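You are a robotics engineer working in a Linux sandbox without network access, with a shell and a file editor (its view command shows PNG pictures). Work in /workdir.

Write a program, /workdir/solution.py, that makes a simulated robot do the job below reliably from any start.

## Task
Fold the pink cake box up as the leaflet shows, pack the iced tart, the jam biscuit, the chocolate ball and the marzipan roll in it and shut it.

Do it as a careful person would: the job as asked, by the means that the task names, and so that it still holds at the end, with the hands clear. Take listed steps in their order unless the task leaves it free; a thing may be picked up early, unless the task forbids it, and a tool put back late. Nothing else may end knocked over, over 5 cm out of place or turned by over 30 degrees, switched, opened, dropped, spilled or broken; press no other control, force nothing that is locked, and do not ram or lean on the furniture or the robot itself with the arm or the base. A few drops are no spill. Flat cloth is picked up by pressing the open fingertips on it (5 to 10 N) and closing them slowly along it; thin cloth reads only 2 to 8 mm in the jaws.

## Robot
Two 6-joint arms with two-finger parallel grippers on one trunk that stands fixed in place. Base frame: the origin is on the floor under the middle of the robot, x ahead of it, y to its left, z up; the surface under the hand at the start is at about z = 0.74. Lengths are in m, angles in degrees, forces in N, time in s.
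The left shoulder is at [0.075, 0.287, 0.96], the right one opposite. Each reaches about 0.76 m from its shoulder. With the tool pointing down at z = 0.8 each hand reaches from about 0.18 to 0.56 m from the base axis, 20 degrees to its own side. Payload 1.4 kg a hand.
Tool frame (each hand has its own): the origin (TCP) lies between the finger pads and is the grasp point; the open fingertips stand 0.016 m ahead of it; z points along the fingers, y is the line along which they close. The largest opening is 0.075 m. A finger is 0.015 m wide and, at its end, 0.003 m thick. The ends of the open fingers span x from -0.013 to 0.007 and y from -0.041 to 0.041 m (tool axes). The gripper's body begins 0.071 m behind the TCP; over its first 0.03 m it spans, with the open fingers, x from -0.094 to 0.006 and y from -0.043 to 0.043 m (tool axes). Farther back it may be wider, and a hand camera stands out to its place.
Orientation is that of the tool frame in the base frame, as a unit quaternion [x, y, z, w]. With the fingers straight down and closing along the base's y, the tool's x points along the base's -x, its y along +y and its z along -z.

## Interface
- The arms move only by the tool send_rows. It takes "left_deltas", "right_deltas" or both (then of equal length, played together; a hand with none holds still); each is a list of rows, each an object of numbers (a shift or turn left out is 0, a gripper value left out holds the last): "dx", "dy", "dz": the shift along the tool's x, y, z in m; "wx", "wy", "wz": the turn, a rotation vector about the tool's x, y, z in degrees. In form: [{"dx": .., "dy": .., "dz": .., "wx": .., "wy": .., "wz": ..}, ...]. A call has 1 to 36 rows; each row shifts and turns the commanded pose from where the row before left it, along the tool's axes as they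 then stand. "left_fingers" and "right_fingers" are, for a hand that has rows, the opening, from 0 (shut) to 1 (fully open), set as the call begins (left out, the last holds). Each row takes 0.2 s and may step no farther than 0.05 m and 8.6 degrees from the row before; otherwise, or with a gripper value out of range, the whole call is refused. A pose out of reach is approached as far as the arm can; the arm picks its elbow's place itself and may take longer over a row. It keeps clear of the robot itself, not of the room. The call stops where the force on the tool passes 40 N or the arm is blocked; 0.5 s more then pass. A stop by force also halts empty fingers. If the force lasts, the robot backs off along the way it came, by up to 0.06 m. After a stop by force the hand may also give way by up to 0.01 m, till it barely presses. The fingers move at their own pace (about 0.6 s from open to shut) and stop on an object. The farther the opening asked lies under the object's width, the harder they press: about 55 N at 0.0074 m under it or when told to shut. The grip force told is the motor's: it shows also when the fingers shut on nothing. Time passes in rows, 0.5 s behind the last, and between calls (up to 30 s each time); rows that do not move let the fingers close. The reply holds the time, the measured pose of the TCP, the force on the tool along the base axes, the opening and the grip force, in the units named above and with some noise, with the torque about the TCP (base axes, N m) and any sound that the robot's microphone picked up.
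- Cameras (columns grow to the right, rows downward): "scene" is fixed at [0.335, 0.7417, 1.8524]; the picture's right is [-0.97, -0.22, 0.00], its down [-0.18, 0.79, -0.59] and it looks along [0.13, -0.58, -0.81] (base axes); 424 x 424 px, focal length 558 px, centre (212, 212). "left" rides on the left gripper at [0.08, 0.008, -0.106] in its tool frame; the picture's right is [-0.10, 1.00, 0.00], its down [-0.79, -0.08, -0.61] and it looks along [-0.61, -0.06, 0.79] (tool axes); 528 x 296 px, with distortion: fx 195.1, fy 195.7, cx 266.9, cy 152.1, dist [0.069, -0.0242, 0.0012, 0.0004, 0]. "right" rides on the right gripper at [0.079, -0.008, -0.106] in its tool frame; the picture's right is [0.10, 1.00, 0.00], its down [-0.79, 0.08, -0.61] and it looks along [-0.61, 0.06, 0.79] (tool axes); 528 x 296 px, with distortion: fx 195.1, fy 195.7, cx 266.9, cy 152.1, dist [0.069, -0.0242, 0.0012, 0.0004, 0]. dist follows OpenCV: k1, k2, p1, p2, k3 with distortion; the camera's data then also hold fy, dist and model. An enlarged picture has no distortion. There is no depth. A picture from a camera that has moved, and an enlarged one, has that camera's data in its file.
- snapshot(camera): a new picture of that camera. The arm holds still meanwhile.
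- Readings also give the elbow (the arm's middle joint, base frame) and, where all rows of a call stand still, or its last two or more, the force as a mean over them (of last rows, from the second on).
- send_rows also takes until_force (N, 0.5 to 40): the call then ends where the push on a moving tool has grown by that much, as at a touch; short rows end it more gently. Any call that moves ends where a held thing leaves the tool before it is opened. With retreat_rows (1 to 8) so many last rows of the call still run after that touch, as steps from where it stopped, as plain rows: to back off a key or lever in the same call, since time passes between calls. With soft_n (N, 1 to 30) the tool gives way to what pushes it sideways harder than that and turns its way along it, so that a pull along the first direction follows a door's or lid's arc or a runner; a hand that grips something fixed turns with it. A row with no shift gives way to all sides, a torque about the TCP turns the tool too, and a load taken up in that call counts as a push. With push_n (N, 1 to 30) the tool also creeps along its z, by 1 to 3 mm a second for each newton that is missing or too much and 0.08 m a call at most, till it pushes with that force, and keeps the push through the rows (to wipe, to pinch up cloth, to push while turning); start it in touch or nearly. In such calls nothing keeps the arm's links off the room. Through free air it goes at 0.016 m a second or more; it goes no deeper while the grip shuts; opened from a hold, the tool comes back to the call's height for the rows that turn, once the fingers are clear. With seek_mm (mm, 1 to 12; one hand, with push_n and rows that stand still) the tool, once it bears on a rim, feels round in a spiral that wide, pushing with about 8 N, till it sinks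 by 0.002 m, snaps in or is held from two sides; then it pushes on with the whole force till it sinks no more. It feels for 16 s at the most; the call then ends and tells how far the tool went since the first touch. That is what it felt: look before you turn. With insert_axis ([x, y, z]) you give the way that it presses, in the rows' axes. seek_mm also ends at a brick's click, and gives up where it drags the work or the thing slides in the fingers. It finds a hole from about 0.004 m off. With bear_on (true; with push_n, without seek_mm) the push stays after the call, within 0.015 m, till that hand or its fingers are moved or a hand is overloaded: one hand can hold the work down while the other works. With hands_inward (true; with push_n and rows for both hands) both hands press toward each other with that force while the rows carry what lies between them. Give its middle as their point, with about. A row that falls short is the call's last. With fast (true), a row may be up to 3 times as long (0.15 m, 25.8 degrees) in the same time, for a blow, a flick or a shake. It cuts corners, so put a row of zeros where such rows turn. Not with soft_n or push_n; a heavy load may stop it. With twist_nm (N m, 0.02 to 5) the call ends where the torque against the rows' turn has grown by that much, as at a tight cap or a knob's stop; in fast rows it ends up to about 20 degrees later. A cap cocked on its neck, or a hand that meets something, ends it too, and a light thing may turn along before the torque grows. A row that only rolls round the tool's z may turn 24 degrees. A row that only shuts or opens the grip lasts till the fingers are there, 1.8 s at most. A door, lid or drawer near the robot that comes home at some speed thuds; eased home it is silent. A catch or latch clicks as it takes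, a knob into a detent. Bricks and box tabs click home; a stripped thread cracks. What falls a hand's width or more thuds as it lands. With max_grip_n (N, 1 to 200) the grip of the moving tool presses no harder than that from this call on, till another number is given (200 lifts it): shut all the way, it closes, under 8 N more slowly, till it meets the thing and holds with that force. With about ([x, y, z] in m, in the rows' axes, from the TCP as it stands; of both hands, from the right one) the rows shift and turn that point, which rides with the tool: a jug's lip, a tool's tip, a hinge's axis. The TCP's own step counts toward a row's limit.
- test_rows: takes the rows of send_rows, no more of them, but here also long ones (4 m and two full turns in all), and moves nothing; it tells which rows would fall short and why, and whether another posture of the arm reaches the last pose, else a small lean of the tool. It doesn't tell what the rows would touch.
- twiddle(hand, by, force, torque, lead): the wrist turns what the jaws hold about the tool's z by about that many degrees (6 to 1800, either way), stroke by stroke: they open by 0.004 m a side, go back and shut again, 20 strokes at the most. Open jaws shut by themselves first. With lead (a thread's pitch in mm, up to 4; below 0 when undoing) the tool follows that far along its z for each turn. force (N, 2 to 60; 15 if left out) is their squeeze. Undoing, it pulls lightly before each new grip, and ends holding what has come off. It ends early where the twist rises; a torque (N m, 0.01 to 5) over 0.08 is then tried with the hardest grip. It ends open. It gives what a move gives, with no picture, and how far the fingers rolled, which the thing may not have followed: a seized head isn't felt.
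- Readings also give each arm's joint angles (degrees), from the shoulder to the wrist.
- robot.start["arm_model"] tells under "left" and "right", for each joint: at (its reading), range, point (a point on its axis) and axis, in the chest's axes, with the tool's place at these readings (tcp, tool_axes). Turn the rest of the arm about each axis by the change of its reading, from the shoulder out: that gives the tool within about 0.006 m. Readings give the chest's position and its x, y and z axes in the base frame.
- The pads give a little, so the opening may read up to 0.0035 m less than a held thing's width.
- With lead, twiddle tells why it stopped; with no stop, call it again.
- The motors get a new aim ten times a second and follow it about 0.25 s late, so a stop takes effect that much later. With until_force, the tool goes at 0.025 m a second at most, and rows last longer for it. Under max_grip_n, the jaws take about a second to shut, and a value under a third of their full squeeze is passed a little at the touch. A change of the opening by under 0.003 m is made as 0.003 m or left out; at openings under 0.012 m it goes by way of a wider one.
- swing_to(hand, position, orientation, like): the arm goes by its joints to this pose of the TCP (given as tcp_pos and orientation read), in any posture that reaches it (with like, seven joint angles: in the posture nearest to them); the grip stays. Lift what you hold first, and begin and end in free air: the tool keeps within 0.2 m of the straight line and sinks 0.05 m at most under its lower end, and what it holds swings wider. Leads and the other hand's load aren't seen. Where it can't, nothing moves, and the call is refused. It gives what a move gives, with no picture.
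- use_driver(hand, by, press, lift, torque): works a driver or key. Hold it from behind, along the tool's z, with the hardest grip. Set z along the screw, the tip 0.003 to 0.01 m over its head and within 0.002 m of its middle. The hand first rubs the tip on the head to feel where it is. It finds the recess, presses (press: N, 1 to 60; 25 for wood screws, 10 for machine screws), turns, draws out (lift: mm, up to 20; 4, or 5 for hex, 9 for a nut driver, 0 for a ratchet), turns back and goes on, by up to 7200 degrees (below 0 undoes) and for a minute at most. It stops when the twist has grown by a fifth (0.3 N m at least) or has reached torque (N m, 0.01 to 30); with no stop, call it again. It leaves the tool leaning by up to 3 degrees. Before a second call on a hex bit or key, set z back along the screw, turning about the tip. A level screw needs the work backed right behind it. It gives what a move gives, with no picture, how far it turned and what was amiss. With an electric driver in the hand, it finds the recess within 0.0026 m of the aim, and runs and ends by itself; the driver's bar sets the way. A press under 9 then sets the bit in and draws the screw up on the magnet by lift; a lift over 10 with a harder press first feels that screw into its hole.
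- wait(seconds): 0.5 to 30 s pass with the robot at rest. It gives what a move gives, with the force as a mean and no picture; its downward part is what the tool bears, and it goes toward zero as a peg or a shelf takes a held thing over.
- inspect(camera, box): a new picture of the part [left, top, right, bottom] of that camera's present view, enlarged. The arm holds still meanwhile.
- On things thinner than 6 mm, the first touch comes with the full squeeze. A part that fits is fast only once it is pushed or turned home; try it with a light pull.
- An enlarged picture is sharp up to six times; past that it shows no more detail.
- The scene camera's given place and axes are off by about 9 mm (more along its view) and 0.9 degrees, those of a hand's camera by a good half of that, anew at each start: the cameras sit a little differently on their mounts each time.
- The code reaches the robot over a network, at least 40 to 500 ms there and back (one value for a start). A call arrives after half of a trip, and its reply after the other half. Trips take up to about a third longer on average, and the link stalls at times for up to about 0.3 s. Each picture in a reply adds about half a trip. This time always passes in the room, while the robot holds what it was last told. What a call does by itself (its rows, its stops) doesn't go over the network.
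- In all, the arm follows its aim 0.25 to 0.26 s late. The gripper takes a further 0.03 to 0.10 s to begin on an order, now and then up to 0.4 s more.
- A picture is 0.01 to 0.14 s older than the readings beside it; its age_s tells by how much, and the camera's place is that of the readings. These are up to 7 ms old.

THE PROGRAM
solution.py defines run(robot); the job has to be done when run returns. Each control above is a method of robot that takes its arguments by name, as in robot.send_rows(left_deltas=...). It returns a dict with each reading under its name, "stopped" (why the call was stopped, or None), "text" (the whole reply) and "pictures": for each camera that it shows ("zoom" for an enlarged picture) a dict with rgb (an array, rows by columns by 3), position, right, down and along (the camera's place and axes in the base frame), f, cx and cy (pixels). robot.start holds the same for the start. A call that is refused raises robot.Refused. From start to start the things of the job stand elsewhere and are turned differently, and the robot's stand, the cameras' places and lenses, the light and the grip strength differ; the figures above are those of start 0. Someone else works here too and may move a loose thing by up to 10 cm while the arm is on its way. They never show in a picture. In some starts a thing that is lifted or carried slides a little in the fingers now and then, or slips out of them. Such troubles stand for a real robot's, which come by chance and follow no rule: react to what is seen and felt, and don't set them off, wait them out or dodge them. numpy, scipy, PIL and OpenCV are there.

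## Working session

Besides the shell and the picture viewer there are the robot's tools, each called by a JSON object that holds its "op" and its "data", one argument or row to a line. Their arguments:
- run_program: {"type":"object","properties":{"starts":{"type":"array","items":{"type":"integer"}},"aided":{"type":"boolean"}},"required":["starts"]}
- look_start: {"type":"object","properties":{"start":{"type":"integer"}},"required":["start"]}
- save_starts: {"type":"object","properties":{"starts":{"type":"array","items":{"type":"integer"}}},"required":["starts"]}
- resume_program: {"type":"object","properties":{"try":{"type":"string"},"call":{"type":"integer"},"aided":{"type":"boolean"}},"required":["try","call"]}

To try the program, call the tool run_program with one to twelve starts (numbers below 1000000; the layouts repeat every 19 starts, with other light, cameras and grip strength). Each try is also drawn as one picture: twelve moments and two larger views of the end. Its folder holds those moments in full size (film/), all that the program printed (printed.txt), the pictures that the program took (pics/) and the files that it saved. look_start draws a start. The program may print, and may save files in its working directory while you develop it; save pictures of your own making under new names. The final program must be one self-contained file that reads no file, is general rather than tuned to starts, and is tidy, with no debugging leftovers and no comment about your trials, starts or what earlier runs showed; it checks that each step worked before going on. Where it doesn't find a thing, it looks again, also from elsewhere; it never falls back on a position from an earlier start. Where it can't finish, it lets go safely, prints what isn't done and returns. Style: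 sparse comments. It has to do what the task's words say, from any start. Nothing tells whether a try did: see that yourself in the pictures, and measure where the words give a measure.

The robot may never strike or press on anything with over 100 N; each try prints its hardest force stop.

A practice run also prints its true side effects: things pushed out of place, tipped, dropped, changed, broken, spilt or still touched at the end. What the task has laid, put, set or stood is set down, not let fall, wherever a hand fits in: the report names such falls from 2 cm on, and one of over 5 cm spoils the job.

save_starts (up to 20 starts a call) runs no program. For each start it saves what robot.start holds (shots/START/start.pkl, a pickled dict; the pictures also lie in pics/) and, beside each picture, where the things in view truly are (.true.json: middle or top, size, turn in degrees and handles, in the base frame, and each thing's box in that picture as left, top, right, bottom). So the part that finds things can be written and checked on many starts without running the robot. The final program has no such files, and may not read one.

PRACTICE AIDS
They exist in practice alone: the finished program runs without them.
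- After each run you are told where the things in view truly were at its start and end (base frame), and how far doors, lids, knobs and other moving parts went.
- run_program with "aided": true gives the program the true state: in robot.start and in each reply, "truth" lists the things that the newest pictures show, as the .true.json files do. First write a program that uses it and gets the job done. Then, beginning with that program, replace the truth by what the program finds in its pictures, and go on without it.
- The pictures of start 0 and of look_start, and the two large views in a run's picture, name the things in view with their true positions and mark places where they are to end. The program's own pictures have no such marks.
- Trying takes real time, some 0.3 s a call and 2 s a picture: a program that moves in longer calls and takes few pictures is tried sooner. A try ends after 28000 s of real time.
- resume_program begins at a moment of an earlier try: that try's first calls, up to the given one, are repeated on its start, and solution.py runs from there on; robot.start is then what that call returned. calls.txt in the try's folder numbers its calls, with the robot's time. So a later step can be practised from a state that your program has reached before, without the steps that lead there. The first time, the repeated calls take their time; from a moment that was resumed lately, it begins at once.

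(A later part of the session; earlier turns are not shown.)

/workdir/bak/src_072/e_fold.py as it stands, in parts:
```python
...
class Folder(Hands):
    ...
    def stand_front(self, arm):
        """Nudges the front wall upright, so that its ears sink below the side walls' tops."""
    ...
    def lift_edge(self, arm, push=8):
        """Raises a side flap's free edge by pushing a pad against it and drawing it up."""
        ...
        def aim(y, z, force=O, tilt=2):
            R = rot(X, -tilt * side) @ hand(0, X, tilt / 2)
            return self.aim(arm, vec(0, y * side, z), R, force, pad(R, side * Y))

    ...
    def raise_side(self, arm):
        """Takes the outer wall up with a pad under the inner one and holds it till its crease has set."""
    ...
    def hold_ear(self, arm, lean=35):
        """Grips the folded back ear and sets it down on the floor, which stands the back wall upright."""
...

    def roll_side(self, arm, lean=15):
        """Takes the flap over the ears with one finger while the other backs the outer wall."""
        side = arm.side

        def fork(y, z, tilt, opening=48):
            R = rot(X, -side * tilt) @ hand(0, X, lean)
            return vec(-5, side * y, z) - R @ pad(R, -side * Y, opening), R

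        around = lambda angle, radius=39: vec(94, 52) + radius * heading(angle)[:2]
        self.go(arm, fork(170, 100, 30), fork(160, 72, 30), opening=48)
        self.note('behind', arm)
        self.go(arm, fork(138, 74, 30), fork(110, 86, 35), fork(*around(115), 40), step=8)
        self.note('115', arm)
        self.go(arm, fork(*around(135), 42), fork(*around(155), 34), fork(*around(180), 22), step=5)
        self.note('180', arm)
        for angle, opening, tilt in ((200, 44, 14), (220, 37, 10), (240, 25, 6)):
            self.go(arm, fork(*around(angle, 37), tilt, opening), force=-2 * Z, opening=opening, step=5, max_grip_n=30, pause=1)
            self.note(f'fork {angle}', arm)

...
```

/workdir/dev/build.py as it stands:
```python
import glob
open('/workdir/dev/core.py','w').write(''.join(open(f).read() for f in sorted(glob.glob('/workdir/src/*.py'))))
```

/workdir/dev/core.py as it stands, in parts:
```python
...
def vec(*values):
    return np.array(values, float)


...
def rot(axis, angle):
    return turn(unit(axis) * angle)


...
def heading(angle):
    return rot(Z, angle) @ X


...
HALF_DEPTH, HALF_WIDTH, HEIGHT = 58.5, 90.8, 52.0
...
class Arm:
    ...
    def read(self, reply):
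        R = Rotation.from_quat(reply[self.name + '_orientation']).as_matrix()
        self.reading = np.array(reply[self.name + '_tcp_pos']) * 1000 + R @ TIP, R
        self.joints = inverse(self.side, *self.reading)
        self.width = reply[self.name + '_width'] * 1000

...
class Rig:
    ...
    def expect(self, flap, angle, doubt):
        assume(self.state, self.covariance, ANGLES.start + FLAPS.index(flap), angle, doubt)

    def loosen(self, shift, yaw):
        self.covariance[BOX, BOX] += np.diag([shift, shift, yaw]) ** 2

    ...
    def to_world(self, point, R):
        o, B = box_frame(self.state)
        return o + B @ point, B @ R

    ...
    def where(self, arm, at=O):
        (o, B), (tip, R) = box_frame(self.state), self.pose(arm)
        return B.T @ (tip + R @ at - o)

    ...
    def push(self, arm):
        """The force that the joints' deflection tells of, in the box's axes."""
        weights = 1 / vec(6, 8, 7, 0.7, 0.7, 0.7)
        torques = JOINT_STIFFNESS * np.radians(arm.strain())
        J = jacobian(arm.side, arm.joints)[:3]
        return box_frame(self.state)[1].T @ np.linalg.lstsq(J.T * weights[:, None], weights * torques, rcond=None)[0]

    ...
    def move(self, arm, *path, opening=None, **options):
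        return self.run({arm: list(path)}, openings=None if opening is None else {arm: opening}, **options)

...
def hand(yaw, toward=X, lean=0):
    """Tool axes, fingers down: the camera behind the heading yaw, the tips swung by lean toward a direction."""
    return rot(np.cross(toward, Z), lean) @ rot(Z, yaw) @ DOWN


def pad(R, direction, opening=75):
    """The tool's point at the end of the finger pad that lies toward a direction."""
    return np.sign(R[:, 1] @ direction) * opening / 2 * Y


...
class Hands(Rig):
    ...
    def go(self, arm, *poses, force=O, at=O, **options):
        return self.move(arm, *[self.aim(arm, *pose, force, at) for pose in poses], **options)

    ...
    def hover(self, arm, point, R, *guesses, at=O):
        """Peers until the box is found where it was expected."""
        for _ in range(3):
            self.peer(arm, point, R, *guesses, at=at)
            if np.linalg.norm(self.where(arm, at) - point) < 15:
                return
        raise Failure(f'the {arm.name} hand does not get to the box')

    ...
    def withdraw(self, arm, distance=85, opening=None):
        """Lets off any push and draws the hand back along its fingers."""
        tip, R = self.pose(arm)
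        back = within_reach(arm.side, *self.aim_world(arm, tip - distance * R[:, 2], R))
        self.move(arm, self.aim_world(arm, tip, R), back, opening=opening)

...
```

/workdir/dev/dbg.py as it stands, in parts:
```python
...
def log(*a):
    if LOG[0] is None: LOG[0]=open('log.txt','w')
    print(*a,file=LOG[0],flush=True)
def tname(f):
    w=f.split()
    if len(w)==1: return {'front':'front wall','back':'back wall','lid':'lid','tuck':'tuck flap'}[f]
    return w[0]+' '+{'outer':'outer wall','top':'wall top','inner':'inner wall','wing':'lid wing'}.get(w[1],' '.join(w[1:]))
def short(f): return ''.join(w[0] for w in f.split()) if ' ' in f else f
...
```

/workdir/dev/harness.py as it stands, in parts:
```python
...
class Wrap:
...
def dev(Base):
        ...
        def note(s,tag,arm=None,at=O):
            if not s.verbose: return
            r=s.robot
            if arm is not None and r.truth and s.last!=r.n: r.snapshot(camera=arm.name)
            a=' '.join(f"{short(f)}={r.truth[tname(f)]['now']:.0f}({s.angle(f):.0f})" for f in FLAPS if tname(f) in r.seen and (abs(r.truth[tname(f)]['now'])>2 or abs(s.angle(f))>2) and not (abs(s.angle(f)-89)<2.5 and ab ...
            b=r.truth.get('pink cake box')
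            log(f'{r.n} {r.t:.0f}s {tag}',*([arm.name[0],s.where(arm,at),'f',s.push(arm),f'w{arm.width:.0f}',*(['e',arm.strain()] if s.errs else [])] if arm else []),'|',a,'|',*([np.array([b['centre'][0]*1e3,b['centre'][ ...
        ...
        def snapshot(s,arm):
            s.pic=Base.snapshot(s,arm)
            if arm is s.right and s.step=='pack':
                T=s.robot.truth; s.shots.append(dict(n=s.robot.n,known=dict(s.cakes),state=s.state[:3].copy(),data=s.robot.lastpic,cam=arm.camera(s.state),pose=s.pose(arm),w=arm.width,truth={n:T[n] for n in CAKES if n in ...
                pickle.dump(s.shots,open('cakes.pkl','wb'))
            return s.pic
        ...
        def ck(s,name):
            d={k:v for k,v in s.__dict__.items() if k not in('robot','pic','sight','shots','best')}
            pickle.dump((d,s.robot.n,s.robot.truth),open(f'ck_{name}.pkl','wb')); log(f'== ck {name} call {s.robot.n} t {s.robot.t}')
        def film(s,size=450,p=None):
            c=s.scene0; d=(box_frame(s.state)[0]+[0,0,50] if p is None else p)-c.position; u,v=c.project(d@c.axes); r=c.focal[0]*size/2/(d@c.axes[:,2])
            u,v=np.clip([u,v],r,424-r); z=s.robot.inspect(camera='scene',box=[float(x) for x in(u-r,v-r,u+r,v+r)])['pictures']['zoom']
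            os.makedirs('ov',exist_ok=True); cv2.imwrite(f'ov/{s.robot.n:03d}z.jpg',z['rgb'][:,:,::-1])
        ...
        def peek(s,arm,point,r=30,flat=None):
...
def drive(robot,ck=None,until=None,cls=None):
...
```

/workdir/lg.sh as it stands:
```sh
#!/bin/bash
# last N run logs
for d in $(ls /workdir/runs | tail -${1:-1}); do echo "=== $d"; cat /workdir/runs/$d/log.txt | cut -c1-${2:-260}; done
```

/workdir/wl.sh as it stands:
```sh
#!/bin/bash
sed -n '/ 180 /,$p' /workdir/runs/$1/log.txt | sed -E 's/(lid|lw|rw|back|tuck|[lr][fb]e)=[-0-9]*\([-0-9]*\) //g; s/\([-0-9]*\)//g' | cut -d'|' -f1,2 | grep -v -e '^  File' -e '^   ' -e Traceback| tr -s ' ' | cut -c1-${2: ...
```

```bash
cd /workdir; for s in 6 2 1 13; do echo "== $s"; ./wl.sh 073_start$s 130 | head -8; done; tail -22 runs/073_start9/log.txt | cut -c1-200
```

```text
== 6
87 130s front done l [-59. 26.2 114. ] f [ 0. 0. -0.] w75 | front=83 
== ck fold_front call 87 t 130.3
 look#89 l ok=True shift 12 n121 sp0.000 bare0.00 su2 0.7s
92 138s touch -1.8 | 
96 147s tilted l [182. 57.8 -5.1] f [ -0.2 1.3 -16.8] w53 | 
100 150s rest l [182.6 61. 117. ] f [0. 0. 0.] w75 | 
105 156s touch -1.3 | 
109 163s tilted l [180.4 70.4 -3.1] f [ -0.2 0.8 -15.5] w47 | 
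== 2
134 199s carried l [-53.7 27.7 36.6] f [-0.7 0.2 -2. ] w2 | 
137 204s over l [-23.6 26.6 13.4] f [-0.1 0.4 -6.6] w12 | front=146 
 look#142 l ok=True shift 6 n263 sp0.000 bare0.01 su13 0.1s front=80
142 218s front done l [-61.1 24.2 118.4] f [-0. 0. 0.] w75 | front=80 
== ck fold_front call 142 t 218.5
147 226s touch -0.9 | 
151 236s tilted l [183.3 59.6 0.7] f [ -0.8 2.7 -17.8] w55 | 
155 240s rest l [180.2 57.8 113.5] f [ 0. 0. -0.] w75 | 
== 1
259 423s 180 r [ -3.8 -75.8 44.4] f [ 0.4 0.2 -0.6] w48 | ro=90 rt=73 ri=20 
261 424s fork 200 r [ -3.4 -77.9 34.4] f [ 0.1 -0.5 -2. ] w44 | ro=90 rt=73 ri=46 
263 426s fork 220 r [ -2.8 -79.1 21.3] f [-0.2 -0.9 -0.7] w36 | ro=90 rt=72 ri=70 
265 428s fork 240 r [ -3.5 -82.4 14.5] f [-0.1 -1.2 -0.4] w27 | ro=90 rt=72 ri=86 
268 431s squeezed r [ -7.8 -86.6 12.5] f [-0.9 -0.4 1.7] w6 | ro=90 rt=72 ri=109 
271 436s slid r [-10.4 -87.1 0.2] f [ -0.3 -0.2 -10.6] w6 | ro=90 rt=71 ri=109 
275 441s squeezed r [-11.1 -86.4 20.7] f [-0.7 -0.5 2.1] w6 | ro=90 rt=64 ri=116 
278 447s slid r [-12.1 -87.7 0.4] f [ -0.1 -0.2 -10.7] w6 | ro=90 rt=67 ri=113 
== 13
111 185s over l [-27.6 28. 12.9] f [ 1.8 -0.1 -5.7] w12 | front=146 
 look#116 l ok=True shift 6 n246 sp0.000 bare0.01 su10 0.1s front=81
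116 200s front done l [-63. 24.5 121.9] f [-0. -0. -0.] w75 | front=81 
== ck fold_front call 116 t 200.5
121 208s touch -0.3 | 
125 218s tilted l [182.9 59.9 -0.5] f [ 0.1 1.5 -17.7] w56 | 
129 222s rest l [181.6 59.9 113.6] f [0. 0. 0.] w75 | 
134 228s touch -1.1 | 
247 506s fork 220 r [ -6.3 -90.4  15.5] f [ 0.1  0.4 -0.4] w36 | lw=35(35) ro=0(46) rt=-0(31) ri=-0(7) rfe=84(86) | [378 223   3]  [372 222   2]
249 508s fork 240 r [ -6.8 -93.3   9.4] f [ 0.   0.2 -0.2] w26 | lw=35(35) ro=0(46) rt=-0(31) ri=-0(7) rfe=84(86) | [378 223   3]  [372 222   2]
252 512s squeezed r [-11.2 -88.3  10.8] f [0.4 0.5 0.2] w2 | lw=35(35) ro=0(46) rt=-0(31) ri=-0(7) rfe=88(86) | [378 224   3]  [372 222   2]
255 519s slid r [-12.6 -88.5   5.3] f [  0.2   1.2 -12.6] w2 | lw=35(35) ro=0(46) rt=-0(31) ri=-0(7) rfe=88(86) | [378 224   3]  [372 222   2]
259 524s squeezed r [ -9.9 -88.2  16.8] f [ 0.   0.3 -0.1] w2 | lw=35(35) ro=0(46) rt=0(31) ri=-0(7) rfe=88(86) | [378 224   3]  [372 222   2]
262 531s slid r [-10.6 -88.3   9.9] f [  0.1   1.4 -13.5] w2 | lw=35(35) ro=0(46) rt=0(31) ri=-0(7) rfe=88(86) | [378 224   3]  [372 222   2]
266 536s squeezed r [ -9.9 -88.7   5.6] f [ 0.1  0.2 -0.1] w2 | lw=35(35) ro=0(46) rt=0(31) ri=-0(7) rfe=88(86) | [378 223   3]  [372 222   2]
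269 543s slid r [-11.3 -89.6  -0. ] f [ -0.5   0.4 -10.5] w2 | lw=35(35) ro=0(46) rt=0(31) ri=-0(7) rfe=88(86) | [378 223   3]  [372 222   2]
273 549s squeezed r [ -9.8 -89.9  18.7] f [-0.1  0.   0.4] w2 | lw=35(35) ro=-0(46) rt=0(31) ri=-0(7) rfe=88(86) | [379 223   4]  [372 222   2]
276 556s slid r [-10.3 -89.8  10.1] f [  0.4   1.7 -14.1] w2 | lw=35(35) ro=0(46) rt=0(31) ri=-0(7) rfe=88(86) | [379 223   4]  [372 222   2]
280 561s squeezed r [ -9.4 -90.2   3.8] f [ 0.2  0.1 -0.3] w2 | lw=35(35) ro=0(46) rt=1(31) ri=-0(7) rfe=88(86) | [379 222   4]  [372 222   2]
283 567s slid r [-10.7 -91.   -1. ] f [ -0.4   0.6 -10.6] w2 | lw=35(35) ro=0(46) rt=1(31) ri=-0(7) rfe=88(86) | [379 222   4]  [372 222   2]
287 573s squeezed r [ -8.5 -91.1  22.6] f [-0.1 -0.1  0.3] w2 | lw=35(35) ro=-0(46) rt=1(31) ri=-0(7) rfe=87(86) | [379 222   4]  [372 222   2]
290 580s slid r [ -8.6 -91.5   9.5] f [ -0.1   1.4 -13.4] w2 | lw=35(35) ro=0(46) rt=1(31) ri=-0(7) rfe=88(86) | [379 222   4]  [372 222   2]
Traceback (most recent call last):
  File "/workdir/dev/harness.py", line 91, in drive
    try: getattr(g,step)()
         ~~~~~~~~~~~~~~~^^
  File "/workdir/dev/core.py", line 1106, in fold_right_side
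    raise Failure('the right tabs do not click')
core.Failure: the right tabs do not click
```

```bash
cd /workdir; cp bak/src_072/e_fold.py src/e_fold.py; python3 dev/build.py; grep '== ck' runs/073_start1/log.txt runs/073_start13/log.txt; sed -n '/ck fold_ears/,$p' runs/073_start13/log.txt | grep -A12 ' 180 r' | cut -c1-170; sed -n '/ck fold_ears/,$p' runs/073_start9/log.txt | head -8 | cut -c1-170
cat > dev/x1.py <<'E'
from harness import *
class X1(Job):
    def T(s,tag):
        r=s.robot; r.snapshot(camera='scene'); T=r.truth
        log(r.n,tag,*[f"{short(f)}={T[tname(f)]['now']:.1f}{'' if tname(f) in r.seen else '?'}" for f in ('front','back','right outer','right top','right inner','right front ear','right back ear')],'z',f"{s.where(s.right)[2]:.0f} w{s.right.width:.1f}",s.push(s.right))
    def fork_(s,arm,y,z,tilt,opening=48):
        R = rot(X, -arm.side * tilt) @ hand(0, X, 15)
        return vec(-5, arm.side * y, z) - R @ pad(R, -arm.side * Y, opening), R
    def part1(s):
        left,right=s.arms; arm=right
        s.stand_front(right); s.T('stood'); s.lift_edge(right); s.T('lifted'); s.raise_side(right); s.T('raised'); s.withdraw(left); s.hold_ear(left); s.T('ear')
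        s.loosen(5,3); s.hover(right, vec(-5, -150, 105), hand(0, X, 15))
        fork=lambda *a: s.fork_(arm,*a)
        around = lambda angle, radius=39: vec(94, 52) + radius * heading(angle)[:2]
        s.go(arm, fork(170, 100, 30), fork(160, 72, 30), opening=48)
        s.go(arm, fork(138, 74, 30), fork(110, 86, 35), fork(*around(115), 40), step=8); s.T('115')
        s.go(arm, fork(*around(135), 42), fork(*around(155), 34), fork(*around(180), 22), step=5); s.T('180')
        for angle, opening, tilt in ((200, 44, 14), (220, 37, 10)):
            s.go(arm, fork(*around(angle, 37), tilt, opening), force=-2 * Z, opening=opening, step=5, max_grip_n=30, pause=1); s.T(f'fork {angle}')
        s.ck('mid')
    def back(s,angle):
        arm=s.left; final = vec(26, 88, 24), hand(0, X, 35); Q = rot(-Y, angle - 90)
        s.move(arm, s.aim(arm, HALF_DEPTH * X + Q @ (final[0] - HALF_DEPTH * X), Q @ final[1]), step=3, pause=2); s.T(f'back {angle}')
    def views(s):
        s.snapshot(s.right); s.peek(s.right,vec(-40,-88,50),45); s.snapshot(s.left); s.peek(s.left,vec(30,-88,48),30); s.film(200,s.to_world(vec(0,-88,40),np.eye(3))[0])
E
cat > solution.py <<'E'
import sys; sys.path.insert(0,'/workdir/dev')
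from x1 import *
@guard
def run(robot):
    g=dev(X1)(robot,'/workdir/runs/073_start1/ck_fold_ears.pkl'); g.verbose=False
    g.part1(); g.views()
    for a in (90,87,84,80,90): g.back(a)
E
```

```text
runs/073_start1/log.txt:== ck find_blank call 17 t 21.4
runs/073_start1/log.txt:== ck fold_front call 87 t 121.2
runs/073_start1/log.txt:== ck fold_back call 141 t 210.5
runs/073_start1/log.txt:== ck fold_ears call 217 t 346.4
runs/073_start13/log.txt:== ck find_blank call 29 t 45.5
runs/073_start13/log.txt:== ck fold_front call 116 t 200.5
runs/073_start13/log.txt:== ck fold_back call 169 t 297.6
runs/073_start13/log.txt:== ck fold_ears call 245 t 446.1
287 531s 180 r [  0.1 -69.7  51.5] f [ 0.5  0.6 -2.1] w48 | lbe=91(86) lw=35(37) ro=89(41) rt=68(32) ri=14(7) rfe=89(86) | [384 219   0]  [373 228   1]
289 533s fork 200 r [  0.  -74.2  39.4] f [ 0.3  0.3 -3.6] w44 | lbe=91(86) ro=88(41) rt=80(32) ri=28(7) rfe=89(86) | [384 219   0]  [373 228   1]
291 535s fork 220 r [ -0.7 -78.4  27.2] f [ 0.3  0.1 -3. ] w36 | lbe=91(86) ro=88(41) rt=83(32) ri=52(7) rfe=89(86) | [384 219   0]  [373 228   1]
293 537s fork 240 r [ -1.4 -79.7  21.5] f [ 0.3 -0.4 -2.9] w25 | lbe=91(86) ro=88(41) rt=83(32) ri=67(7) rfe=89(86) | [384 219   0]  [373 228   1]
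296 541s squeezed r [ -6.2 -85.6  18. ] f [-0.1  0.9 -2.4] w6 | lbe=91(86) ro=90(41) rt=72(32) ri=108(7) rfe=90(86) | [383 220   0]  [373 228   1]
299 547s slid r [ -8.8 -86.8   1. ] f [ -0.9  -0.2 -10.8] w6 | lbe=91(86) ro=90(41) rt=76(32) ri=104(7) rfe=90(86) | [383 220   0]  [373 228   1]
303 552s squeezed r [-10.1 -86.1  25.2] f [ 0.8  1.3 -3.4] w6 | lbe=91(86) ro=90(41) rt=75(32) ri=105(7) rfe=90(86) | [383 220   0]  [373 228   1]
306 559s slid r [-12.2 -87.3   0.9] f [ -0.5  -0.3 -11. ] w6 | lbe=91(86) lw=35(37) ro=90(41) rt=79(32) ri=101(7) rfe=90(86) | [383 220   0]  [373 228   1]
310 564s squeezed r [-11.5 -86.5  10. ] f [ 0.6  0.9 -1.6] w6 | lbe=91(86) ro=90(41) rt=79(32) ri=102(7) rfe=90(86) | [384 220   0]  [373 228   1]
313 570s slid r [-12.8 -87.9   1.1] f [ -0.1   0.2 -11.9] w6 | lbe=91(86) lw=35(37) ro=90(41) rt=80(32) ri=101(7) rfe=90(86) | [384 220   0]  [373 228   1]
317 575s squeezed r [-10.  -86.4  25.5] f [ 0.7  0.9 -2.3] w6 | lbe=91(86) ro=90(41) rt=79(32) ri=101(7) rfe=90(86) | [384 220   0]  [373 228   1]
320 582s slid r [-11.9 -87.5   1. ] f [ -0.4  -0.3 -11. ] w6 | lbe=91(86) ro=90(41) rt=82(32) ri=99(7) rfe=90(86) | [384 220   0]  [373 228   1]
324 587s squeezed r [-11.  -86.4   4.4] f [ 0.5  0.7 -1.5] w6 | lbe=91(86) ro=90(41) rt=81(32) ri=99(7) rfe=90(86) | [384 220   0]  [373 228   1]
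== ck fold_ears call 201 t 406.2
205 414s stood r [-65.7 -45.   33.9] f [2.1 0.3 0.3] w0 | front=92(84) back=59(57) rfe=84(87) rbe=88(86) | [379 224   2]  [372 226   3]
214 440s lifted r [   1.8 -135.1   56.4] f [-0.1 -0.   0.4] w75 | front=88(85) back=59(56) rfe=84(86) rbe=88(86) | [379 225   3]  [370 224   3]
217 445s rest r [  -4.1 -216.2   69.9] f [ 0. -0. -0.] w75 | front=88(84) back=59(56) rt=-0(-4) ri=-0(5) rfe=84(86) | [379 225   3]  [370 224   3]
219 448s before r [   1.9 -213.6    4.3] f [-0.3 -0.4  0.2] w56 | front=88(84) back=59(56) rt=-0(-4) ri=-0(5) rfe=84(86) | [379 225   3]  [370 224   3]
221 453s under r [   5.8 -142.7   42.8] f [-0.2  0.  -0.1] w56 | front=88(84) back=59(56) rt=-0(-4) ri=-0(5) rfe=84(86) rbe=88(86) | [379 225   3]  [370 224   3]
223 458s up r [  1.4 -74.3  72.9] f [-0.4 -0.7  0.1] w56 | front=88(84) back=59(56) rt=-0(-4) rfe=84(86) rbe=88(86) | [379 225   3]  [370 224   3]
  look#226 r ok=False shift 0 n114 sp0.146 bare0.02 su12 0.9s ro=0(47) rt=-0(31) ri=-0(7)
```

{"op": "resume_program", "data": {
  "try": "073_start1",
  "call": 217,
  "aided": true
}}

```text
start 1: the program ran to its end; ended at 433 s after 57 calls; force stops 0; side effects: cakebox left back ear is still touched; cakebox right inner is still touched; picture: runs/074_start1/film.png
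truly, at the start (base frame, m): pink cake box middle [0.386, 0.184, 0.741], turned -56.0 degrees; iced tart middle [0.561, -0.219, 0.756], turned 177.0 degrees; pink cake box inside top [0.389, 0.186, 0.742], turned -56.0 degrees; jam biscuit middle [0.465, -0.213, 0.756], turned 177.0 degrees; chocolate ball middle [0.568, -0.099, 0.759], turned 177.0 degrees; marzipan roll middle [0.472, -0.093, 0.756], turned -177.0 degrees; pink cake box front wall middle [0.316, 0.138, 0.741], turned to 0.0 degrees (shut 90.0, open 0.0); pink cake box back wall middle [0.456, 0.231, 0.741], turned to -0.0 degrees (shut 90.0, open 0.0); pink cake box left outer wall middle [0.321, 0.282, 0.741], turned to -0.0 degrees (shut 90.0, open 0.0); pink cake box left front ear middle [0.254, 0.233, 0.741], turned to -0.0 degrees (shut 90.0, open 0.0); pink cake box right outer wall middle [0.451, 0.087, 0.741], turned to -0.0 degrees (shut 90.0, open 0.0); pink cake box right front ear middle [0.38, 0.043, 0.741], turned to -0.0 degrees (shut 90.0, open 0.0); pink cake box left wall top middle [0.306, 0.305, 0.741], turned to 0.0 degrees (shut 90.0, open 0.0); pink cake box right wall top middle [0.466, 0.063, 0.741], turned to 0.0 degrees (shut 90.0, open 0.0); pink cake box left back ear middle [0.392, 0.325, 0.741], turned to 0.0 degrees (shut 90.0, open 0.0); pink cake box right back ear middle [0.518, 0.135, 0.741], turned to 0.0 degrees (shut 90.0, open 0.0)
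truly, at the end (base frame, m): pink cake box middle [0.379, 0.213, 0.741], turned -87.0 degrees; pink cake box inside top [0.383, 0.213, 0.742], turned -87.0 degrees; chocolate ball middle [0.568, -0.099, 0.759], turned 177.0 degrees; marzipan roll middle [0.472, -0.093, 0.756], turned -177.0 degrees; pink cake box right inner wall middle [0.382, 0.142, 0.777], turned to 61.6 degrees (shut 90.0, open 0.0); pink cake box right wall top middle [0.383, 0.121, 0.794], turned to 74.8 degrees (shut 90.0, open 0.0); pink cake box right outer wall middle [0.383, 0.12, 0.767], turned to 86.7 degrees (shut 90.0, open 0.0); pink cake box left back ear middle [0.407, 0.303, 0.765], turned to 89.9 degrees (shut 90.0, open 0.0); pink cake box right front ear middle [0.348, 0.122, 0.767], turned to 89.1 degrees (shut 90.0, open 0.0); pink cake box left outer wall middle [0.373, 0.329, 0.741], turned to 0.3 degrees (shut 90.0, open 0.0); pink cake box left front ear middle [0.34, 0.299, 0.767], turned to 90.6 degrees (shut 90.0, open 0.0); pink cake box left wall top middle [0.372, 0.358, 0.741], turned to -0.0 degrees (shut 90.0, open 0.0); pink cake box left inner wall middle [0.371, 0.386, 0.741], turned to -0.0 degrees (shut 90.0, open 0.0); pink cake box left lid wing middle [0.457, 0.315, 0.848], turned to 34.8 degrees (shut 90.0, open 0.0); pink cake box back wall middle [0.437, 0.215, 0.767], turned to 91.6 degrees (shut 90.0, open 0.0); pink cake box front wall middle [0.319, 0.21, 0.767], turned to 85.8 degrees (shut 90.0, open 0.0)
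truly, parts that move: pink cake box front wall turns from 90 (shut) to 0 (open) degrees: 0 at the start, 0 to 147 on the way, 85.8 at the end; pink cake box back wall turns from 90 (shut) to 0 (open) degrees: -0 at the start, -0.2 to 135.4 on the way, 91.6 at the end; pink cake box left outer wall turns from 90 (shut) to 0 (open) degrees: -0 at the start, -0 to 1 on the way, 0.3 at the end; pink cake box left front ear turns from 90 (shut) to 0 (open) degrees: -0 at the start, -12.9 to 154.3 on the way, 90.6 at the end; pink cake box right outer wall turns from 90 (shut) to 0 (open) degrees: -0 at the start, -0 to 90 on the way, 86.7 at the end; pink cake box right front ear turns from 90 (shut) to 0 (open) degrees: -0 at the start, -12.9 to 145.6 on the way, 89.1 at the end; pink cake box left wall top turns from 90 (shut) to 0 (open) degrees: 0 at the start, 0 to 0.1 on the way, -0 at the end; pink cake box right wall top turns from 90 (shut) to 0 (open) degrees: 0 at the start, -0.1 to 75.2 on the way, 74.8 at the end
```

```bash
cd /workdir; ./lg.sh 1 200; ls runs/$(ls runs | tail -1)/ov
```

```text
=== 074_start1
222 stood front=87.6 back=58.5 ro=0.2 rt=0.6? ri=-0.1? rfe=85.4 rbe=88.7 z 75 w0.0 [ 0.2 -0.4  0.1]
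233 lifted front=87.6 back=58.6 ro=-0.0 rt=26.5 ri=4.7 rfe=85.4? rbe=88.6? z 76 w75.1 [-0. -0.  0.]
  look#239 r ok=True shift 2 n245 sp0.030 bare0.04 su6 0.9s
240 raised front=86.5 back=58.6 ro=47.0 rt=27.3 ri=5.5 rfe=89.0? rbe=90.0? z 98 w55.9 [-0.  0. -0.]
248 ear front=86.5 back=91.8 ro=46.5 rt=27.3 ri=5.5 rfe=85.5? rbe=88.7? z 99 w55.9 [-0.2 -0.2  0. ]
253 115 front=86.5? back=91.8? ro=82.0 rt=36.8 ri=8.0 rfe=88.6 rbe=89.3 z 68 w48.1 [-0.2 -0.4  1.1]
255 180 front=86.5? back=91.8? ro=90.0 rt=73.0 ri=17.1 rfe=89.6 rbe=89.6 z 46 w48.1 [ 0.4  0.5 -1.1]
257 fork 200 front=86.5? back=91.8? ro=89.9 rt=73.4 ri=39.8 rfe=89.6 rbe=89.6 z 38 w44.0 [ 0.7  0.6 -3.6]
259 fork 220 front=86.5? back=91.8? ro=89.9 rt=73.2 ri=60.9 rfe=89.6 rbe=89.6 z 26 w36.3 [ 0.2 -0.5 -2.2]
== ck mid call 259 t 425.0
266 back 90 front=85.8 back=91.6 ro=89.6 rt=73.9 ri=60.9 rfe=89.5 rbe=89.6? z 26 w36.3 [-0.1 -0.   0.1]
268 back 87 front=85.8 back=89.0 ro=86.5 rt=75.1 ri=60.6 rfe=89.1 rbe=89.6? z 26 w36.3 [-0.1  0.1  0.1]
270 back 84 front=85.8 back=85.8 ro=86.6 rt=75.2 ri=60.7 rfe=89.1 rbe=89.6? z 26 w36.3 [-0.1  0.   0.2]
272 back 80 front=85.8 back=83.4 ro=87.7 rt=74.7 ri=63.5 rfe=89.3 rbe=89.6? z 26 w36.3 [-0.1  0.1  0.1]
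274 back 90 front=85.8 back=91.6 ro=86.7 rt=74.8 ri=61.6 rfe=89.1 rbe=89.6? z 26 w36.3 [-0.2  0.1  0.3]
224.jpg
224.pkl
226.jpg
226.pkl
232.jpg
232.pkl
239.jpg
239.pkl
243.jpg
243.pkl
250.jpg
250.pkl
261p.jpg
263p.jpg
264z.jpg
```

```bash
cd /workdir/runs/074_start1/ov; python3 - <<'E'
import cv2,numpy as np
ims=[cv2.resize(cv2.imread(f),(640,640)) for f in('261p.jpg','263p.jpg','264z.jpg')]
cv2.imwrite('/workdir/m.png',np.hstack(ims))
E
```

```text
(no output)
```

View /workdir/m.png

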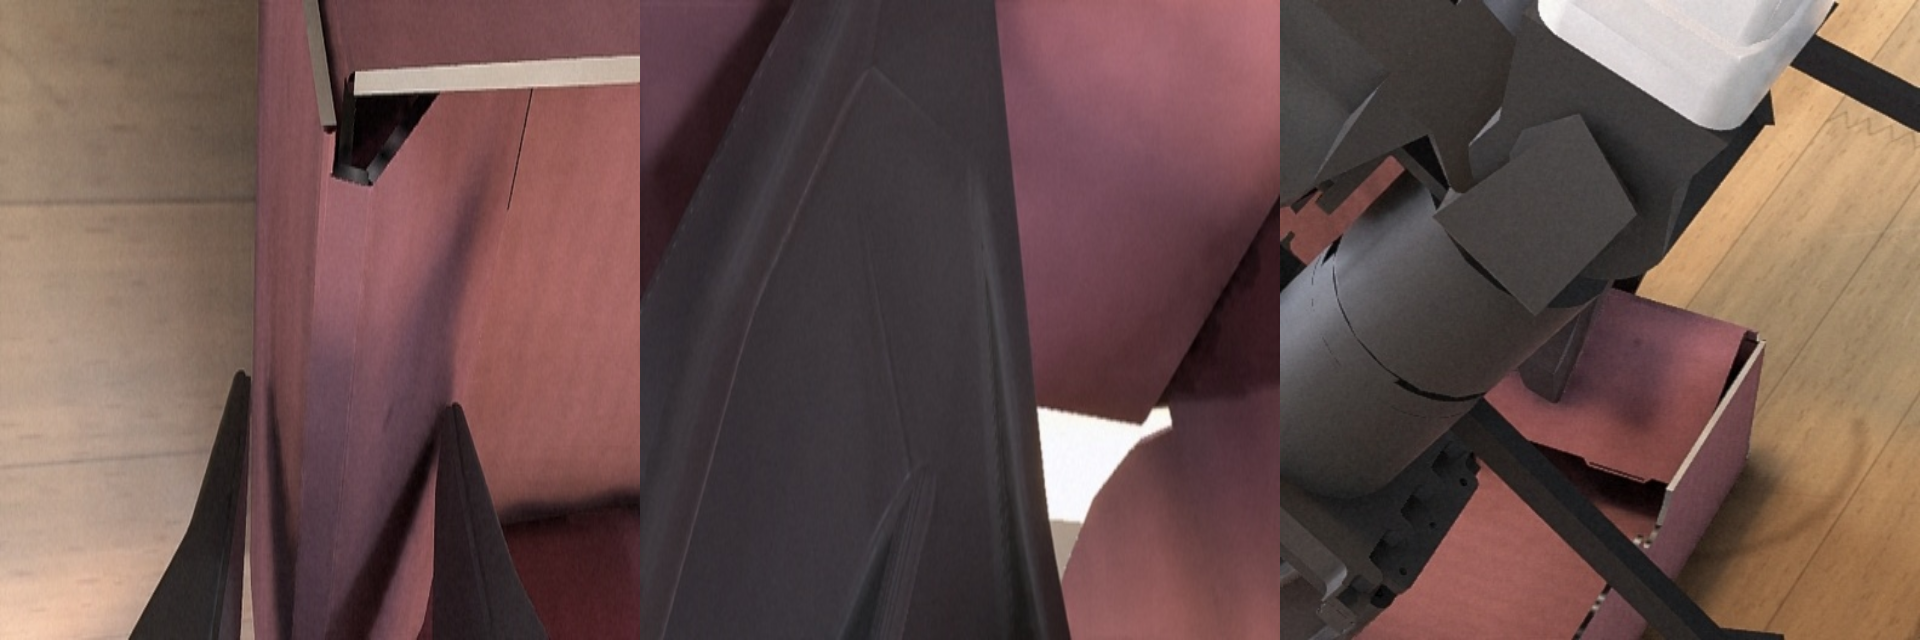

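```bash
cd /workdir; cat >> dev/x1.py <<'E'
    def side(s,dy,opening=37,angle=220):
        y,z=vec(94, 52) + 37 * heading(angle)[:2]
        s.go(s.right, s.fork_(s.right,y+dy,z,10,37), force=-2 * Z, step=2, pause=2); s.T(f'  dy {dy}')
E
cat > solution.py <<'E'
import sys; sys.path.insert(0,'/workdir/dev')
from x1 import *
@guard
def run(robot):
    g=dev(X1)(robot,'/workdir/runs/074_start1/ck_mid.pkl'); g.verbose=False
    g.back(87)
    for dy in (-2,-4,-6,-8,-4,-2,0,2,-6): g.side(dy)
    g.back(84); g.side(-8); g.back(92); g.side(-6)
E
```

```text
(no output)
```

{"op": "resume_program", "data": {
  "try": "074_start1",
  "call": 259,
  "aided": true
}}

```text
start 1: the program ran to its end; ended at 449 s after 28 calls; force stops 0; side effects: cakebox left back ear is still touched; cakebox right inner is still touched; picture: runs/075_start1/film.png
truly, at the start (base frame, m): pink cake box middle [0.386, 0.184, 0.741], turned -56.0 degrees; iced tart middle [0.561, -0.219, 0.756], turned 177.0 degrees; pink cake box inside top [0.389, 0.186, 0.742], turned -56.0 degrees; jam biscuit middle [0.465, -0.213, 0.756], turned 177.0 degrees; chocolate ball middle [0.568, -0.099, 0.759], turned 177.0 degrees; marzipan roll middle [0.472, -0.093, 0.756], turned -177.0 degrees; pink cake box front wall middle [0.316, 0.138, 0.741], turned to 0.0 degrees (shut 90.0, open 0.0); pink cake box back wall middle [0.456, 0.231, 0.741], turned to -0.0 degrees (shut 90.0, open 0.0); pink cake box left outer wall middle [0.321, 0.282, 0.741], turned to -0.0 degrees (shut 90.0, open 0.0); pink cake box left front ear middle [0.254, 0.233, 0.741], turned to -0.0 degrees (shut 90.0, open 0.0); pink cake box right outer wall middle [0.451, 0.087, 0.741], turned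 to -0.0 degrees (shut 90.0, open 0.0); pink cake box right front ear middle [0.38, 0.043, 0.741], turned to -0.0 degrees (shut 90.0, open 0.0); pink cake box left wall top middle [0.306, 0.305, 0.741], turned to 0.0 degrees (shut 90.0, open 0.0); pink cake box right wall top middle [0.466, 0.063, 0.741], turned to 0.0 degrees (shut 90.0, open 0.0); pink cake box left back ear middle [0.392, 0.325, 0.741], turned to 0.0 degrees (shut 90.0, open 0.0); pink cake box right back ear middle [0.518, 0.135, 0.741], turned to 0.0 degrees (shut 90.0, open 0.0)
truly, at the end (base frame, m): pink cake box middle [0.384, 0.209, 0.742], turned -86.0 degrees; pink cake box inside top [0.388, 0.21, 0.743], turned -86.0 degrees; chocolate ball middle [0.568, -0.099, 0.759], turned 177.0 degrees; marzipan roll middle [0.472, -0.093, 0.756], turned -177.0 degrees; pink cake box right inner wall middle [0.388, 0.137, 0.774], turned to 58.1 degrees (shut 90.0, open 0.0); pink cake box right outer wall middle [0.389, 0.118, 0.768], turned to 88.1 degrees (shut 90.0, open 0.0); pink cake box left back ear middle [0.41, 0.3, 0.766], turned to 88.5 degrees (shut 90.0, open 0.0); pink cake box right front ear middle [0.355, 0.119, 0.768], turned to 89.3 degrees (shut 90.0, open 0.0); pink cake box right wall top middle [0.389, 0.12, 0.794], turned to 86.3 degrees (shut 90.0, open 0.0); pink cake box left outer wall middle [0.376, 0.326, 0.742], turned to 0.3 degrees (shut 90.0, open 0.0); pink cake box left front ear middle [0.343, 0.295, 0.768], turned to 90.6 degrees (shut 90.0, open 0.0); pink cake box left wall top middle [0.374, 0.354, 0.742], turned to -0.0 degrees (shut 90.0, open 0.0); pink cake box front wall middle [0.323, 0.205, 0.767], turned to 85.8 degrees (shut 90.0, open 0.0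); pink cake box left inner wall middle [0.372, 0.382, 0.742], turned to -0.0 degrees (shut 90.0, open 0.0); pink cake box left lid wing middle [0.458, 0.313, 0.85], turned to 34.8 degrees (shut 90.0, open 0.0); pink cake box back wall middle [0.441, 0.213, 0.769], turned to 91.5 degrees (shut 90.0, open 0.0)
truly, parts that move: pink cake box front wall turns from 90 (shut) to 0 (open) degrees: 0 at the start, 0 to 91.7 on the way, 85.8 at the end; pink cake box back wall turns from 90 (shut) to 0 (open) degrees: -0 at the start, -0 to 91.8 on the way, 91.5 at the end; pink cake box left outer wall turns from 90 (shut) to 0 (open) degrees: -0 at the start, -0 to 0.6 on the way, 0.3 at the end; pink cake box left front ear turns from 90 (shut) to 0 (open) degrees: -0 at the start, -0 to 90.8 on the way, 90.6 at the end; pink cake box right outer wall turns from 90 (shut) to 0 (open) degrees: -0 at the start, -0 to 90 on the way, 88.1 at the end; pink cake box right front ear turns from 90 (shut) to 0 (open) degrees: -0 at the start, -0 to 89.6 on the way, 89.3 at the end; pink cake box left wall top turns from 90 (shut) to 0 (open) degrees: 0 at the start, 0 to 0 on the way, -0 at the end; pink cake box right wall top turns from 90 (shut) to 0 (open) degrees: 0 at the start, 0 to 88.3 on the way, 86.3 at the end
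```

```bash
cd /workdir; ./lg.sh 1 200
```

```text
=== 075_start1
261 back 87 front=85.8 back=88.1 ro=86.6 rt=75.9 ri=60.0 rfe=89.1 rbe=89.3 z 26 w36.3 [ 0.2 -0.3 -2.2]
263   dy -2 front=85.8 back=88.1 ro=87.5 rt=81.2 ri=60.9 rfe=89.2 rbe=89.3 z 21 w36.3 [-0.  -0.5 -1. ]
265   dy -4 front=85.8 back=88.1 ro=87.7 rt=82.3 ri=60.8 rfe=89.3 rbe=89.4 z 21 w36.3 [ 0.  -0.5 -0.9]
267   dy -6 front=85.8 back=88.1 ro=87.7 rt=83.0 ri=59.7 rfe=89.3 rbe=89.4 z 20 w36.3 [ 0.  -0.4 -0.8]
269   dy -8 front=85.8 back=88.1 ro=87.7 rt=83.3 ri=59.3 rfe=89.3 rbe=89.4 z 19 w36.3 [ 0.1 -0.1 -0.9]
271   dy -4 front=85.8 back=88.1 ro=88.3 rt=88.3 ri=60.2 rfe=89.3 rbe=89.4 z 15 w36.3 [-0.2 -0.7  0.6]
273   dy -2 front=85.8 back=88.1 ro=88.3 rt=88.3 ri=60.4 rfe=89.3 rbe=89.4 z 14 w36.3 [-0.1 -0.6  0.5]
275   dy 0 front=85.8 back=88.1 ro=88.3 rt=87.9 ri=60.7 rfe=89.3 rbe=89.4 z 15 w36.3 [-0.3 -0.9  0.6]
277   dy 2 front=85.8 back=88.1 ro=88.3 rt=87.8 ri=61.2 rfe=89.3 rbe=89.4 z 16 w36.3 [-0.1 -0.6  0.1]
279   dy -6 front=85.8 back=88.1 ro=88.0 rt=87.0 ri=55.7 rfe=89.3 rbe=89.4 z 18 w36.3 [-0.1 -0.1 -0.5]
281 back 84 front=85.8 back=85.3 ro=88.0 rt=86.9 ri=55.6 rfe=89.3 rbe=89.3 z 18 w36.3 [-0.1 -0.1 -0.5]
283   dy -8 front=85.8 back=85.3 ro=87.9 rt=86.5 ri=55.3 rfe=89.3 rbe=89.3 z 18 w36.3 [ 0.1  0.2 -0.8]
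285 back 92 front=85.8 back=91.5 ro=88.0 rt=86.3 ri=56.2 rfe=89.3 rbe=89.5 z 18 w36.3 [ 0.1  0.2 -0.8]
287   dy -6 front=85.8 back=91.5 ro=88.1 rt=86.3 ri=58.1 rfe=89.3 rbe=89.5 z 16 w36.3 [-0.1 -0.1 -0.1]
```

```bash
cd /workdir; python3 - <<'E'
p='src/e_fold.py'; s=open(p).read()
old=s[s.index("    def roll_side(self, arm"):]
new='''    def fork_wall(self, arm, y, z, tilt, opening):
        """The pose astride a side wall that has the outer fingertip at (y, z)."""
        R = rot(X, -arm.side * tilt) @ hand(0, X, 15)
        return vec(-8, arm.side * y, z) - R @ pad(R, arm.side * Y, opening), R

    def roll_side(self, arm):
        """Takes the flap over the ears with one finger while the other backs the outer wall."""
        forks = lambda *stages: [self.fork_wall(arm, *stage, 48) for stage in stages]
        self.go(arm, *forks((212, 76, 30), (202, 48, 30)), opening=48)
        self.note('behind', arm)
        self.go(arm, *forks((180, 50, 30), (149, 58, 35), (114, 56, 40)), step=8)
        self.note('115', arm)
        self.go(arm, *forks((102, 47, 42), (96, 41, 34), (93, 35, 24)), step=5)
        self.note('180', arm)
        self.go(arm, self.fork_wall(arm, 91, 36, 19, 37), opening=37, step=5, max_grip_n=30)
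        self.note('narrow', arm)

    def lock_side(self, arm):
        """Strokes down the inner wall, which bends the narrow top flat, then closes lightly till the tabs click."""
        self.clicks = 0
        for _ in range(4):
            self.go(arm, self.fork_wall(arm, 90, 36, 12, 26), opening=26, step=5, max_grip_n=30, pause=1)
            self.note('top', arm)
            self.go(arm, self.fork_wall(arm, 89, 24, 3, 26), self.fork_wall(arm, 89, 12, 0, 26), force=-4 * Z, step=4, pause=1)
            self.note('stroked', arm)
            y = 91.5
            for opening in (16, 6):
                self.go(arm, self.fork_wall(arm, y, 9, 0, opening), force=-3 * Z, opening=opening * (opening > 6), max_grip_n=6, step=3, pause=4)
                self.note(f'closed {opening}', arm)
            if not self.clicks:
                self.go(arm, self.fork_wall(arm, y, 3, 0, 6), force=-12 * Z, step=4, pause=3)
                self.note('slid', arm)
            if not self.clicks:
                self.move(arm, opening=0, max_grip_n=18, pause=3)
                self.note('squeezed', arm)
            if self.clicks:
                break
            self.go(arm, self.fork_wall(arm, 90, 12, 0, 26), opening=26, max_grip_n=30)
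        self.move(arm, opening=0, max_grip_n=200)
        for part in ('outer', 'top', 'inner', 'front ear', 'back ear'):
            self.expect(f'{arm.name} {part}', 90, 0.5)
            self.fixed.add(f'{arm.name} {part}')
        self.expect('front', 87, 1.5)
        self.expect('back', 88, 1.5)
        return self.clicks > 0
'''
s=s.replace(old,new); open(p,'w').write(s)
E
python3 dev/build.py; cat > solution.py <<'E'
import sys; sys.path.insert(0,'/workdir/dev')
from harness import *
@guard
def run(robot):
    drive(robot,'/workdir/runs/073_start1/ck_fold_ears.pkl',until='fold_left_side')
E
sed -i 's#/ 180 /,#/ 180 [lr] /,#' wl.sh; python3 - <<'E'
import cv2,numpy as np,glob
fs=sorted(glob.glob('/workdir/runs/073_start9/ov/2[01]*.jpg'))
print(fs)
ims=[cv2.imread(f) for f in fs if int(f[-7:-4])>205][:3]
cv2.imwrite('/workdir/m.png',np.vstack(ims))
E
```

```text
['/workdir/runs/073_start9/ov/201.jpg', '/workdir/runs/073_start9/ov/208.jpg', '/workdir/runs/073_start9/ov/210.jpg', '/workdir/runs/073_start9/ov/217.jpg']
```

{"op": "resume_program", "data": {
  "try": "073_start1",
  "call": 217,
  "aided": true
}}

```text
start 1: the program ran to its end; ended at 491 s after 98 calls; force stops 0; side effects: cakebox left back ear is still touched; cakebox right side is still touched; cakebox right inner is still touched; picture: runs/076_start1/film.png
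truly, at the start (base frame, m): pink cake box middle [0.386, 0.184, 0.741], turned -56.0 degrees; iced tart middle [0.561, -0.219, 0.756], turned 177.0 degrees; pink cake box inside top [0.389, 0.186, 0.742], turned -56.0 degrees; jam biscuit middle [0.465, -0.213, 0.756], turned 177.0 degrees; chocolate ball middle [0.568, -0.099, 0.759], turned 177.0 degrees; marzipan roll middle [0.472, -0.093, 0.756], turned -177.0 degrees; pink cake box front wall middle [0.316, 0.138, 0.741], turned to 0.0 degrees (shut 90.0, open 0.0); pink cake box back wall middle [0.456, 0.231, 0.741], turned to -0.0 degrees (shut 90.0, open 0.0); pink cake box left outer wall middle [0.321, 0.282, 0.741], turned to -0.0 degrees (shut 90.0, open 0.0); pink cake box left front ear middle [0.254, 0.233, 0.741], turned to -0.0 degrees (shut 90.0, open 0.0); pink cake box right outer wall middle [0.451, 0.087, 0.741], turned to -0.0 degrees (shut 90.0, open 0.0); pink cake box right front ear middle [0.38, 0.043, 0.741], turned to -0.0 degrees (shut 90.0, open 0.0); pink cake box left wall top middle [0.306, 0.305, 0.741], turned to 0.0 degrees (shut 90.0, open 0.0); pink cake box right wall top middle [0.466, 0.063, 0.741], turned to 0.0 degrees (shut 90.0, open 0.0); pink cake box left back ear middle [0.392, 0.325, 0.741], turned to 0.0 degrees (shut 90.0, open 0.0); pink cake box right back ear middle [0.518, 0.135, 0.741], turned to 0.0 degrees (shut 90.0, open 0.0)
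truly, at the end (base frame, m): pink cake box middle [0.378, 0.214, 0.741], turned -88.0 degrees; iced tart middle [0.561, -0.219, 0.756], turned 177.0 degrees; pink cake box inside top [0.382, 0.215, 0.742], turned -88.0 degrees; chocolate ball middle [0.568, -0.099, 0.759], turned 177.0 degrees; marzipan roll middle [0.472, -0.093, 0.756], turned -177.0 degrees; pink cake box right inner wall middle [0.381, 0.128, 0.77], turned to 120.9 degrees (shut 90.0, open 0.0); pink cake box right outer wall middle [0.381, 0.124, 0.767], turned to 90.5 degrees (shut 90.0, open 0.0); pink cake box left back ear middle [0.407, 0.303, 0.765], turned to 91.4 degrees (shut 90.0, open 0.0); pink cake box right wall top middle [0.381, 0.126, 0.794], turned to 58.8 degrees (shut 90.0, open 0.0); pink cake box right front ear middle [0.346, 0.125, 0.768], turned to 89.9 degrees (shut 90.0, open 0.0); pink cake box right back ear middle [0.413, 0.127, 0.765], turned to 89.9 degrees (shut 90.0, open 0.0); pink cake box left outer wall middle [0.374, 0.331, 0.741], turned to 0.4 degrees (shut 90.0, open 0.0); pink cake box left front ear middle [0.34, 0.302, 0.768], turned to 90.5 degrees (shut 90.0, open 0.0); pink cake box left wall top middle [0.373, 0.36, 0.741], turned to -0.0 degrees (shut 90.0, open 0.0); pink cake box left inner wall middle [0.372, 0.388, 0.741], turned to -0.0 degrees (shut 90.0, open 0.0); pink cake box left lid wing middle [0.458, 0.316, 0.848], turned to 34.7 degrees (shut 90.0, open 0.0)
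truly, parts that move: pink cake box front wall turns from 90 (shut) to 0 (open) degrees: 0 at the start, 0 to 91.7 on the way, 85.3 at the end; pink cake box back wall turns from 90 (shut) to 0 (open) degrees: -0 at the start, -0 to 91.8 on the way, 91.8 at the end; pink cake box left outer wall turns from 90 (shut) to 0 (open) degrees: -0 at the start, -0 to 0.6 on the way, 0.4 at the end; pink cake box left front ear turns from 90 (shut) to 0 (open) degrees: -0 at the start, -0 to 90.8 on the way, 90.5 at the end; pink cake box right outer wall turns from 90 (shut) to 0 (open) degrees: -0 at the start, -0 to 90.5 on the way, 90.5 at the end; pink cake box right front ear turns from 90 (shut) to 0 (open) degrees: -0 at the start, -0 to 90 on the way, 89.9 at the end; pink cake box left wall top turns from 90 (shut) to 0 (open) degrees: 0 at the start, 0 to 0 on the way, -0 at the end; pink cake box right wall top turns from 90 (shut) to 0 (open) degrees: 0 at the start, 0 to 74.1 on the way, 58.8 at the end
FAILED in fold_right_side
```

```bash
cd /workdir; ./wl.sh $(ls runs | tail -1) 130
```

```text
259 422s 180 r [ -5. -70.6 47.6] f [ 0.1 0.3 -0.9] w48 | ro=90 rt=72 ri=16 
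261 423s narrow r [ -4.7 -72.8 47.1] f [ 0.5 1. -2. ] w38 | ro=90 rt=74 ri=22 
263 424s top r [ -4.8 -77.2 44.7] f [ 0.6 0.8 -2.2] w26 | ro=90 rt=73 ri=40 
265 428s stroked r [-10.5 -78.2 3.2] f [ 0.4 -0.1 -2.4] w26 | front=86 ro=90 rt=71 ri=87 
267 430s closed 16 r [ -9.1 -86.1 3.6] f [ 0.3 0.1 -2.1] w17 | ro=90 rt=70 ri=101 
269 432s closed 6 r [ -8.7 -88.8 3.4] f [ 0.1 -0.3 -1.7] w6 | ro=90 rt=70 ri=110 
271 436s slid r [-10.5 -89.4 0.8] f [ 0.7 -0. -11.9] w6 | ro=90 rt=70 ri=110 
273 438s squeezed r [-10.4 -89.4 0.8] f [ 0.7 -0.1 -11.9] w6 | ro=90 rt=70 ri=110 
276 441s top r [ -9.3 -80.1 33.4] f [-0.1 -0.1 1.2] w26 | ro=86 rt=52 ri=88 
278 444s stroked r [-11.1 -79.3 3.5] f [ 0.8 0.4 -3. ] w26 | front=86 ro=89 rt=54 ri=104 
280 447s closed 16 r [ -9.3 -84.4 3.4] f [ 0.2 -0.5 -1.5] w15 | ro=90 rt=55 ri=114 
282 449s closed 6 r [ -9.3 -88.2 3.4] f [ 0.5 0. -2.3] w6 | ro=90 rt=62 ri=118 
284 453s slid r [-10.8 -89. 0.7] f [ 0.6 -0.1 -11.7] w6 | ro=90 rt=62 ri=118 
286 454s squeezed r [-10.8 -88.9 0.7] f [ 0.6 -0.3 -11.5] w6 | ro=90 rt=62 ri=118 
289 458s top r [ -7.5 -79.9 32.5] f [-0.2 -0.3 1.5] w26 | ro=86 rt=50 ri=91 
291 462s stroked r [-11.6 -80.5 2.9] f [ 0.6 -0.1 -2.3] w26 | front=85 ro=89 rt=51 ri=108 
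293 464s closed 16 r [ -9.6 -84.2 3.4] f [ 0.6 -0. -2.2] w15 | ro=90 rt=52 ri=117 
295 466s closed 6 r [ -9.3 -87.7 3.6] f [ 0.1 -0.6 -1.5] w6 | ro=90 rt=56 ri=124 
297 470s slid r [-10.9 -88.1 1. ] f [ 0.9 0.1 -12.2] w6 | ro=90 rt=56 ri=123 
299 471s squeezed r [-10.9 -88.1 1. ] f [ 1. 0.2 -12.4] w6 | ro=90 rt=56 ri=123 
302 475s top r [ -6.7 -79.8 33.2] f [ 0.2 -0.2 0.9] w26 | ro=86 rt=48 ri=92 
304 479s stroked r [-11.7 -80. 3. ] f [ 0.4 0.1 -2.3] w26 | front=85 ro=89 rt=49 ri=111 
306 481s closed 16 r [ -9. -84. 3.7] f [ 0.5 0.1 -2.4] w15 | ro=90 rt=50 ri=119 
308 483s closed 6 r [ -9.2 -87.7 3.4] f [ 0.5 -0.3 -2. ] w6 | ro=90 rt=55 ri=125 
310 487s slid r [-10.7 -88.2 1.1] f [ 0.8 0. -12.1] w6 | ro=90 rt=56 ri=124 
312 488s squeezed r [-10.7 -88.2 1.1] f [ 0.8 0. -12.1] w6 | ro=90 rt=56 ri=124 
core.Failure: the right tabs do not click
```

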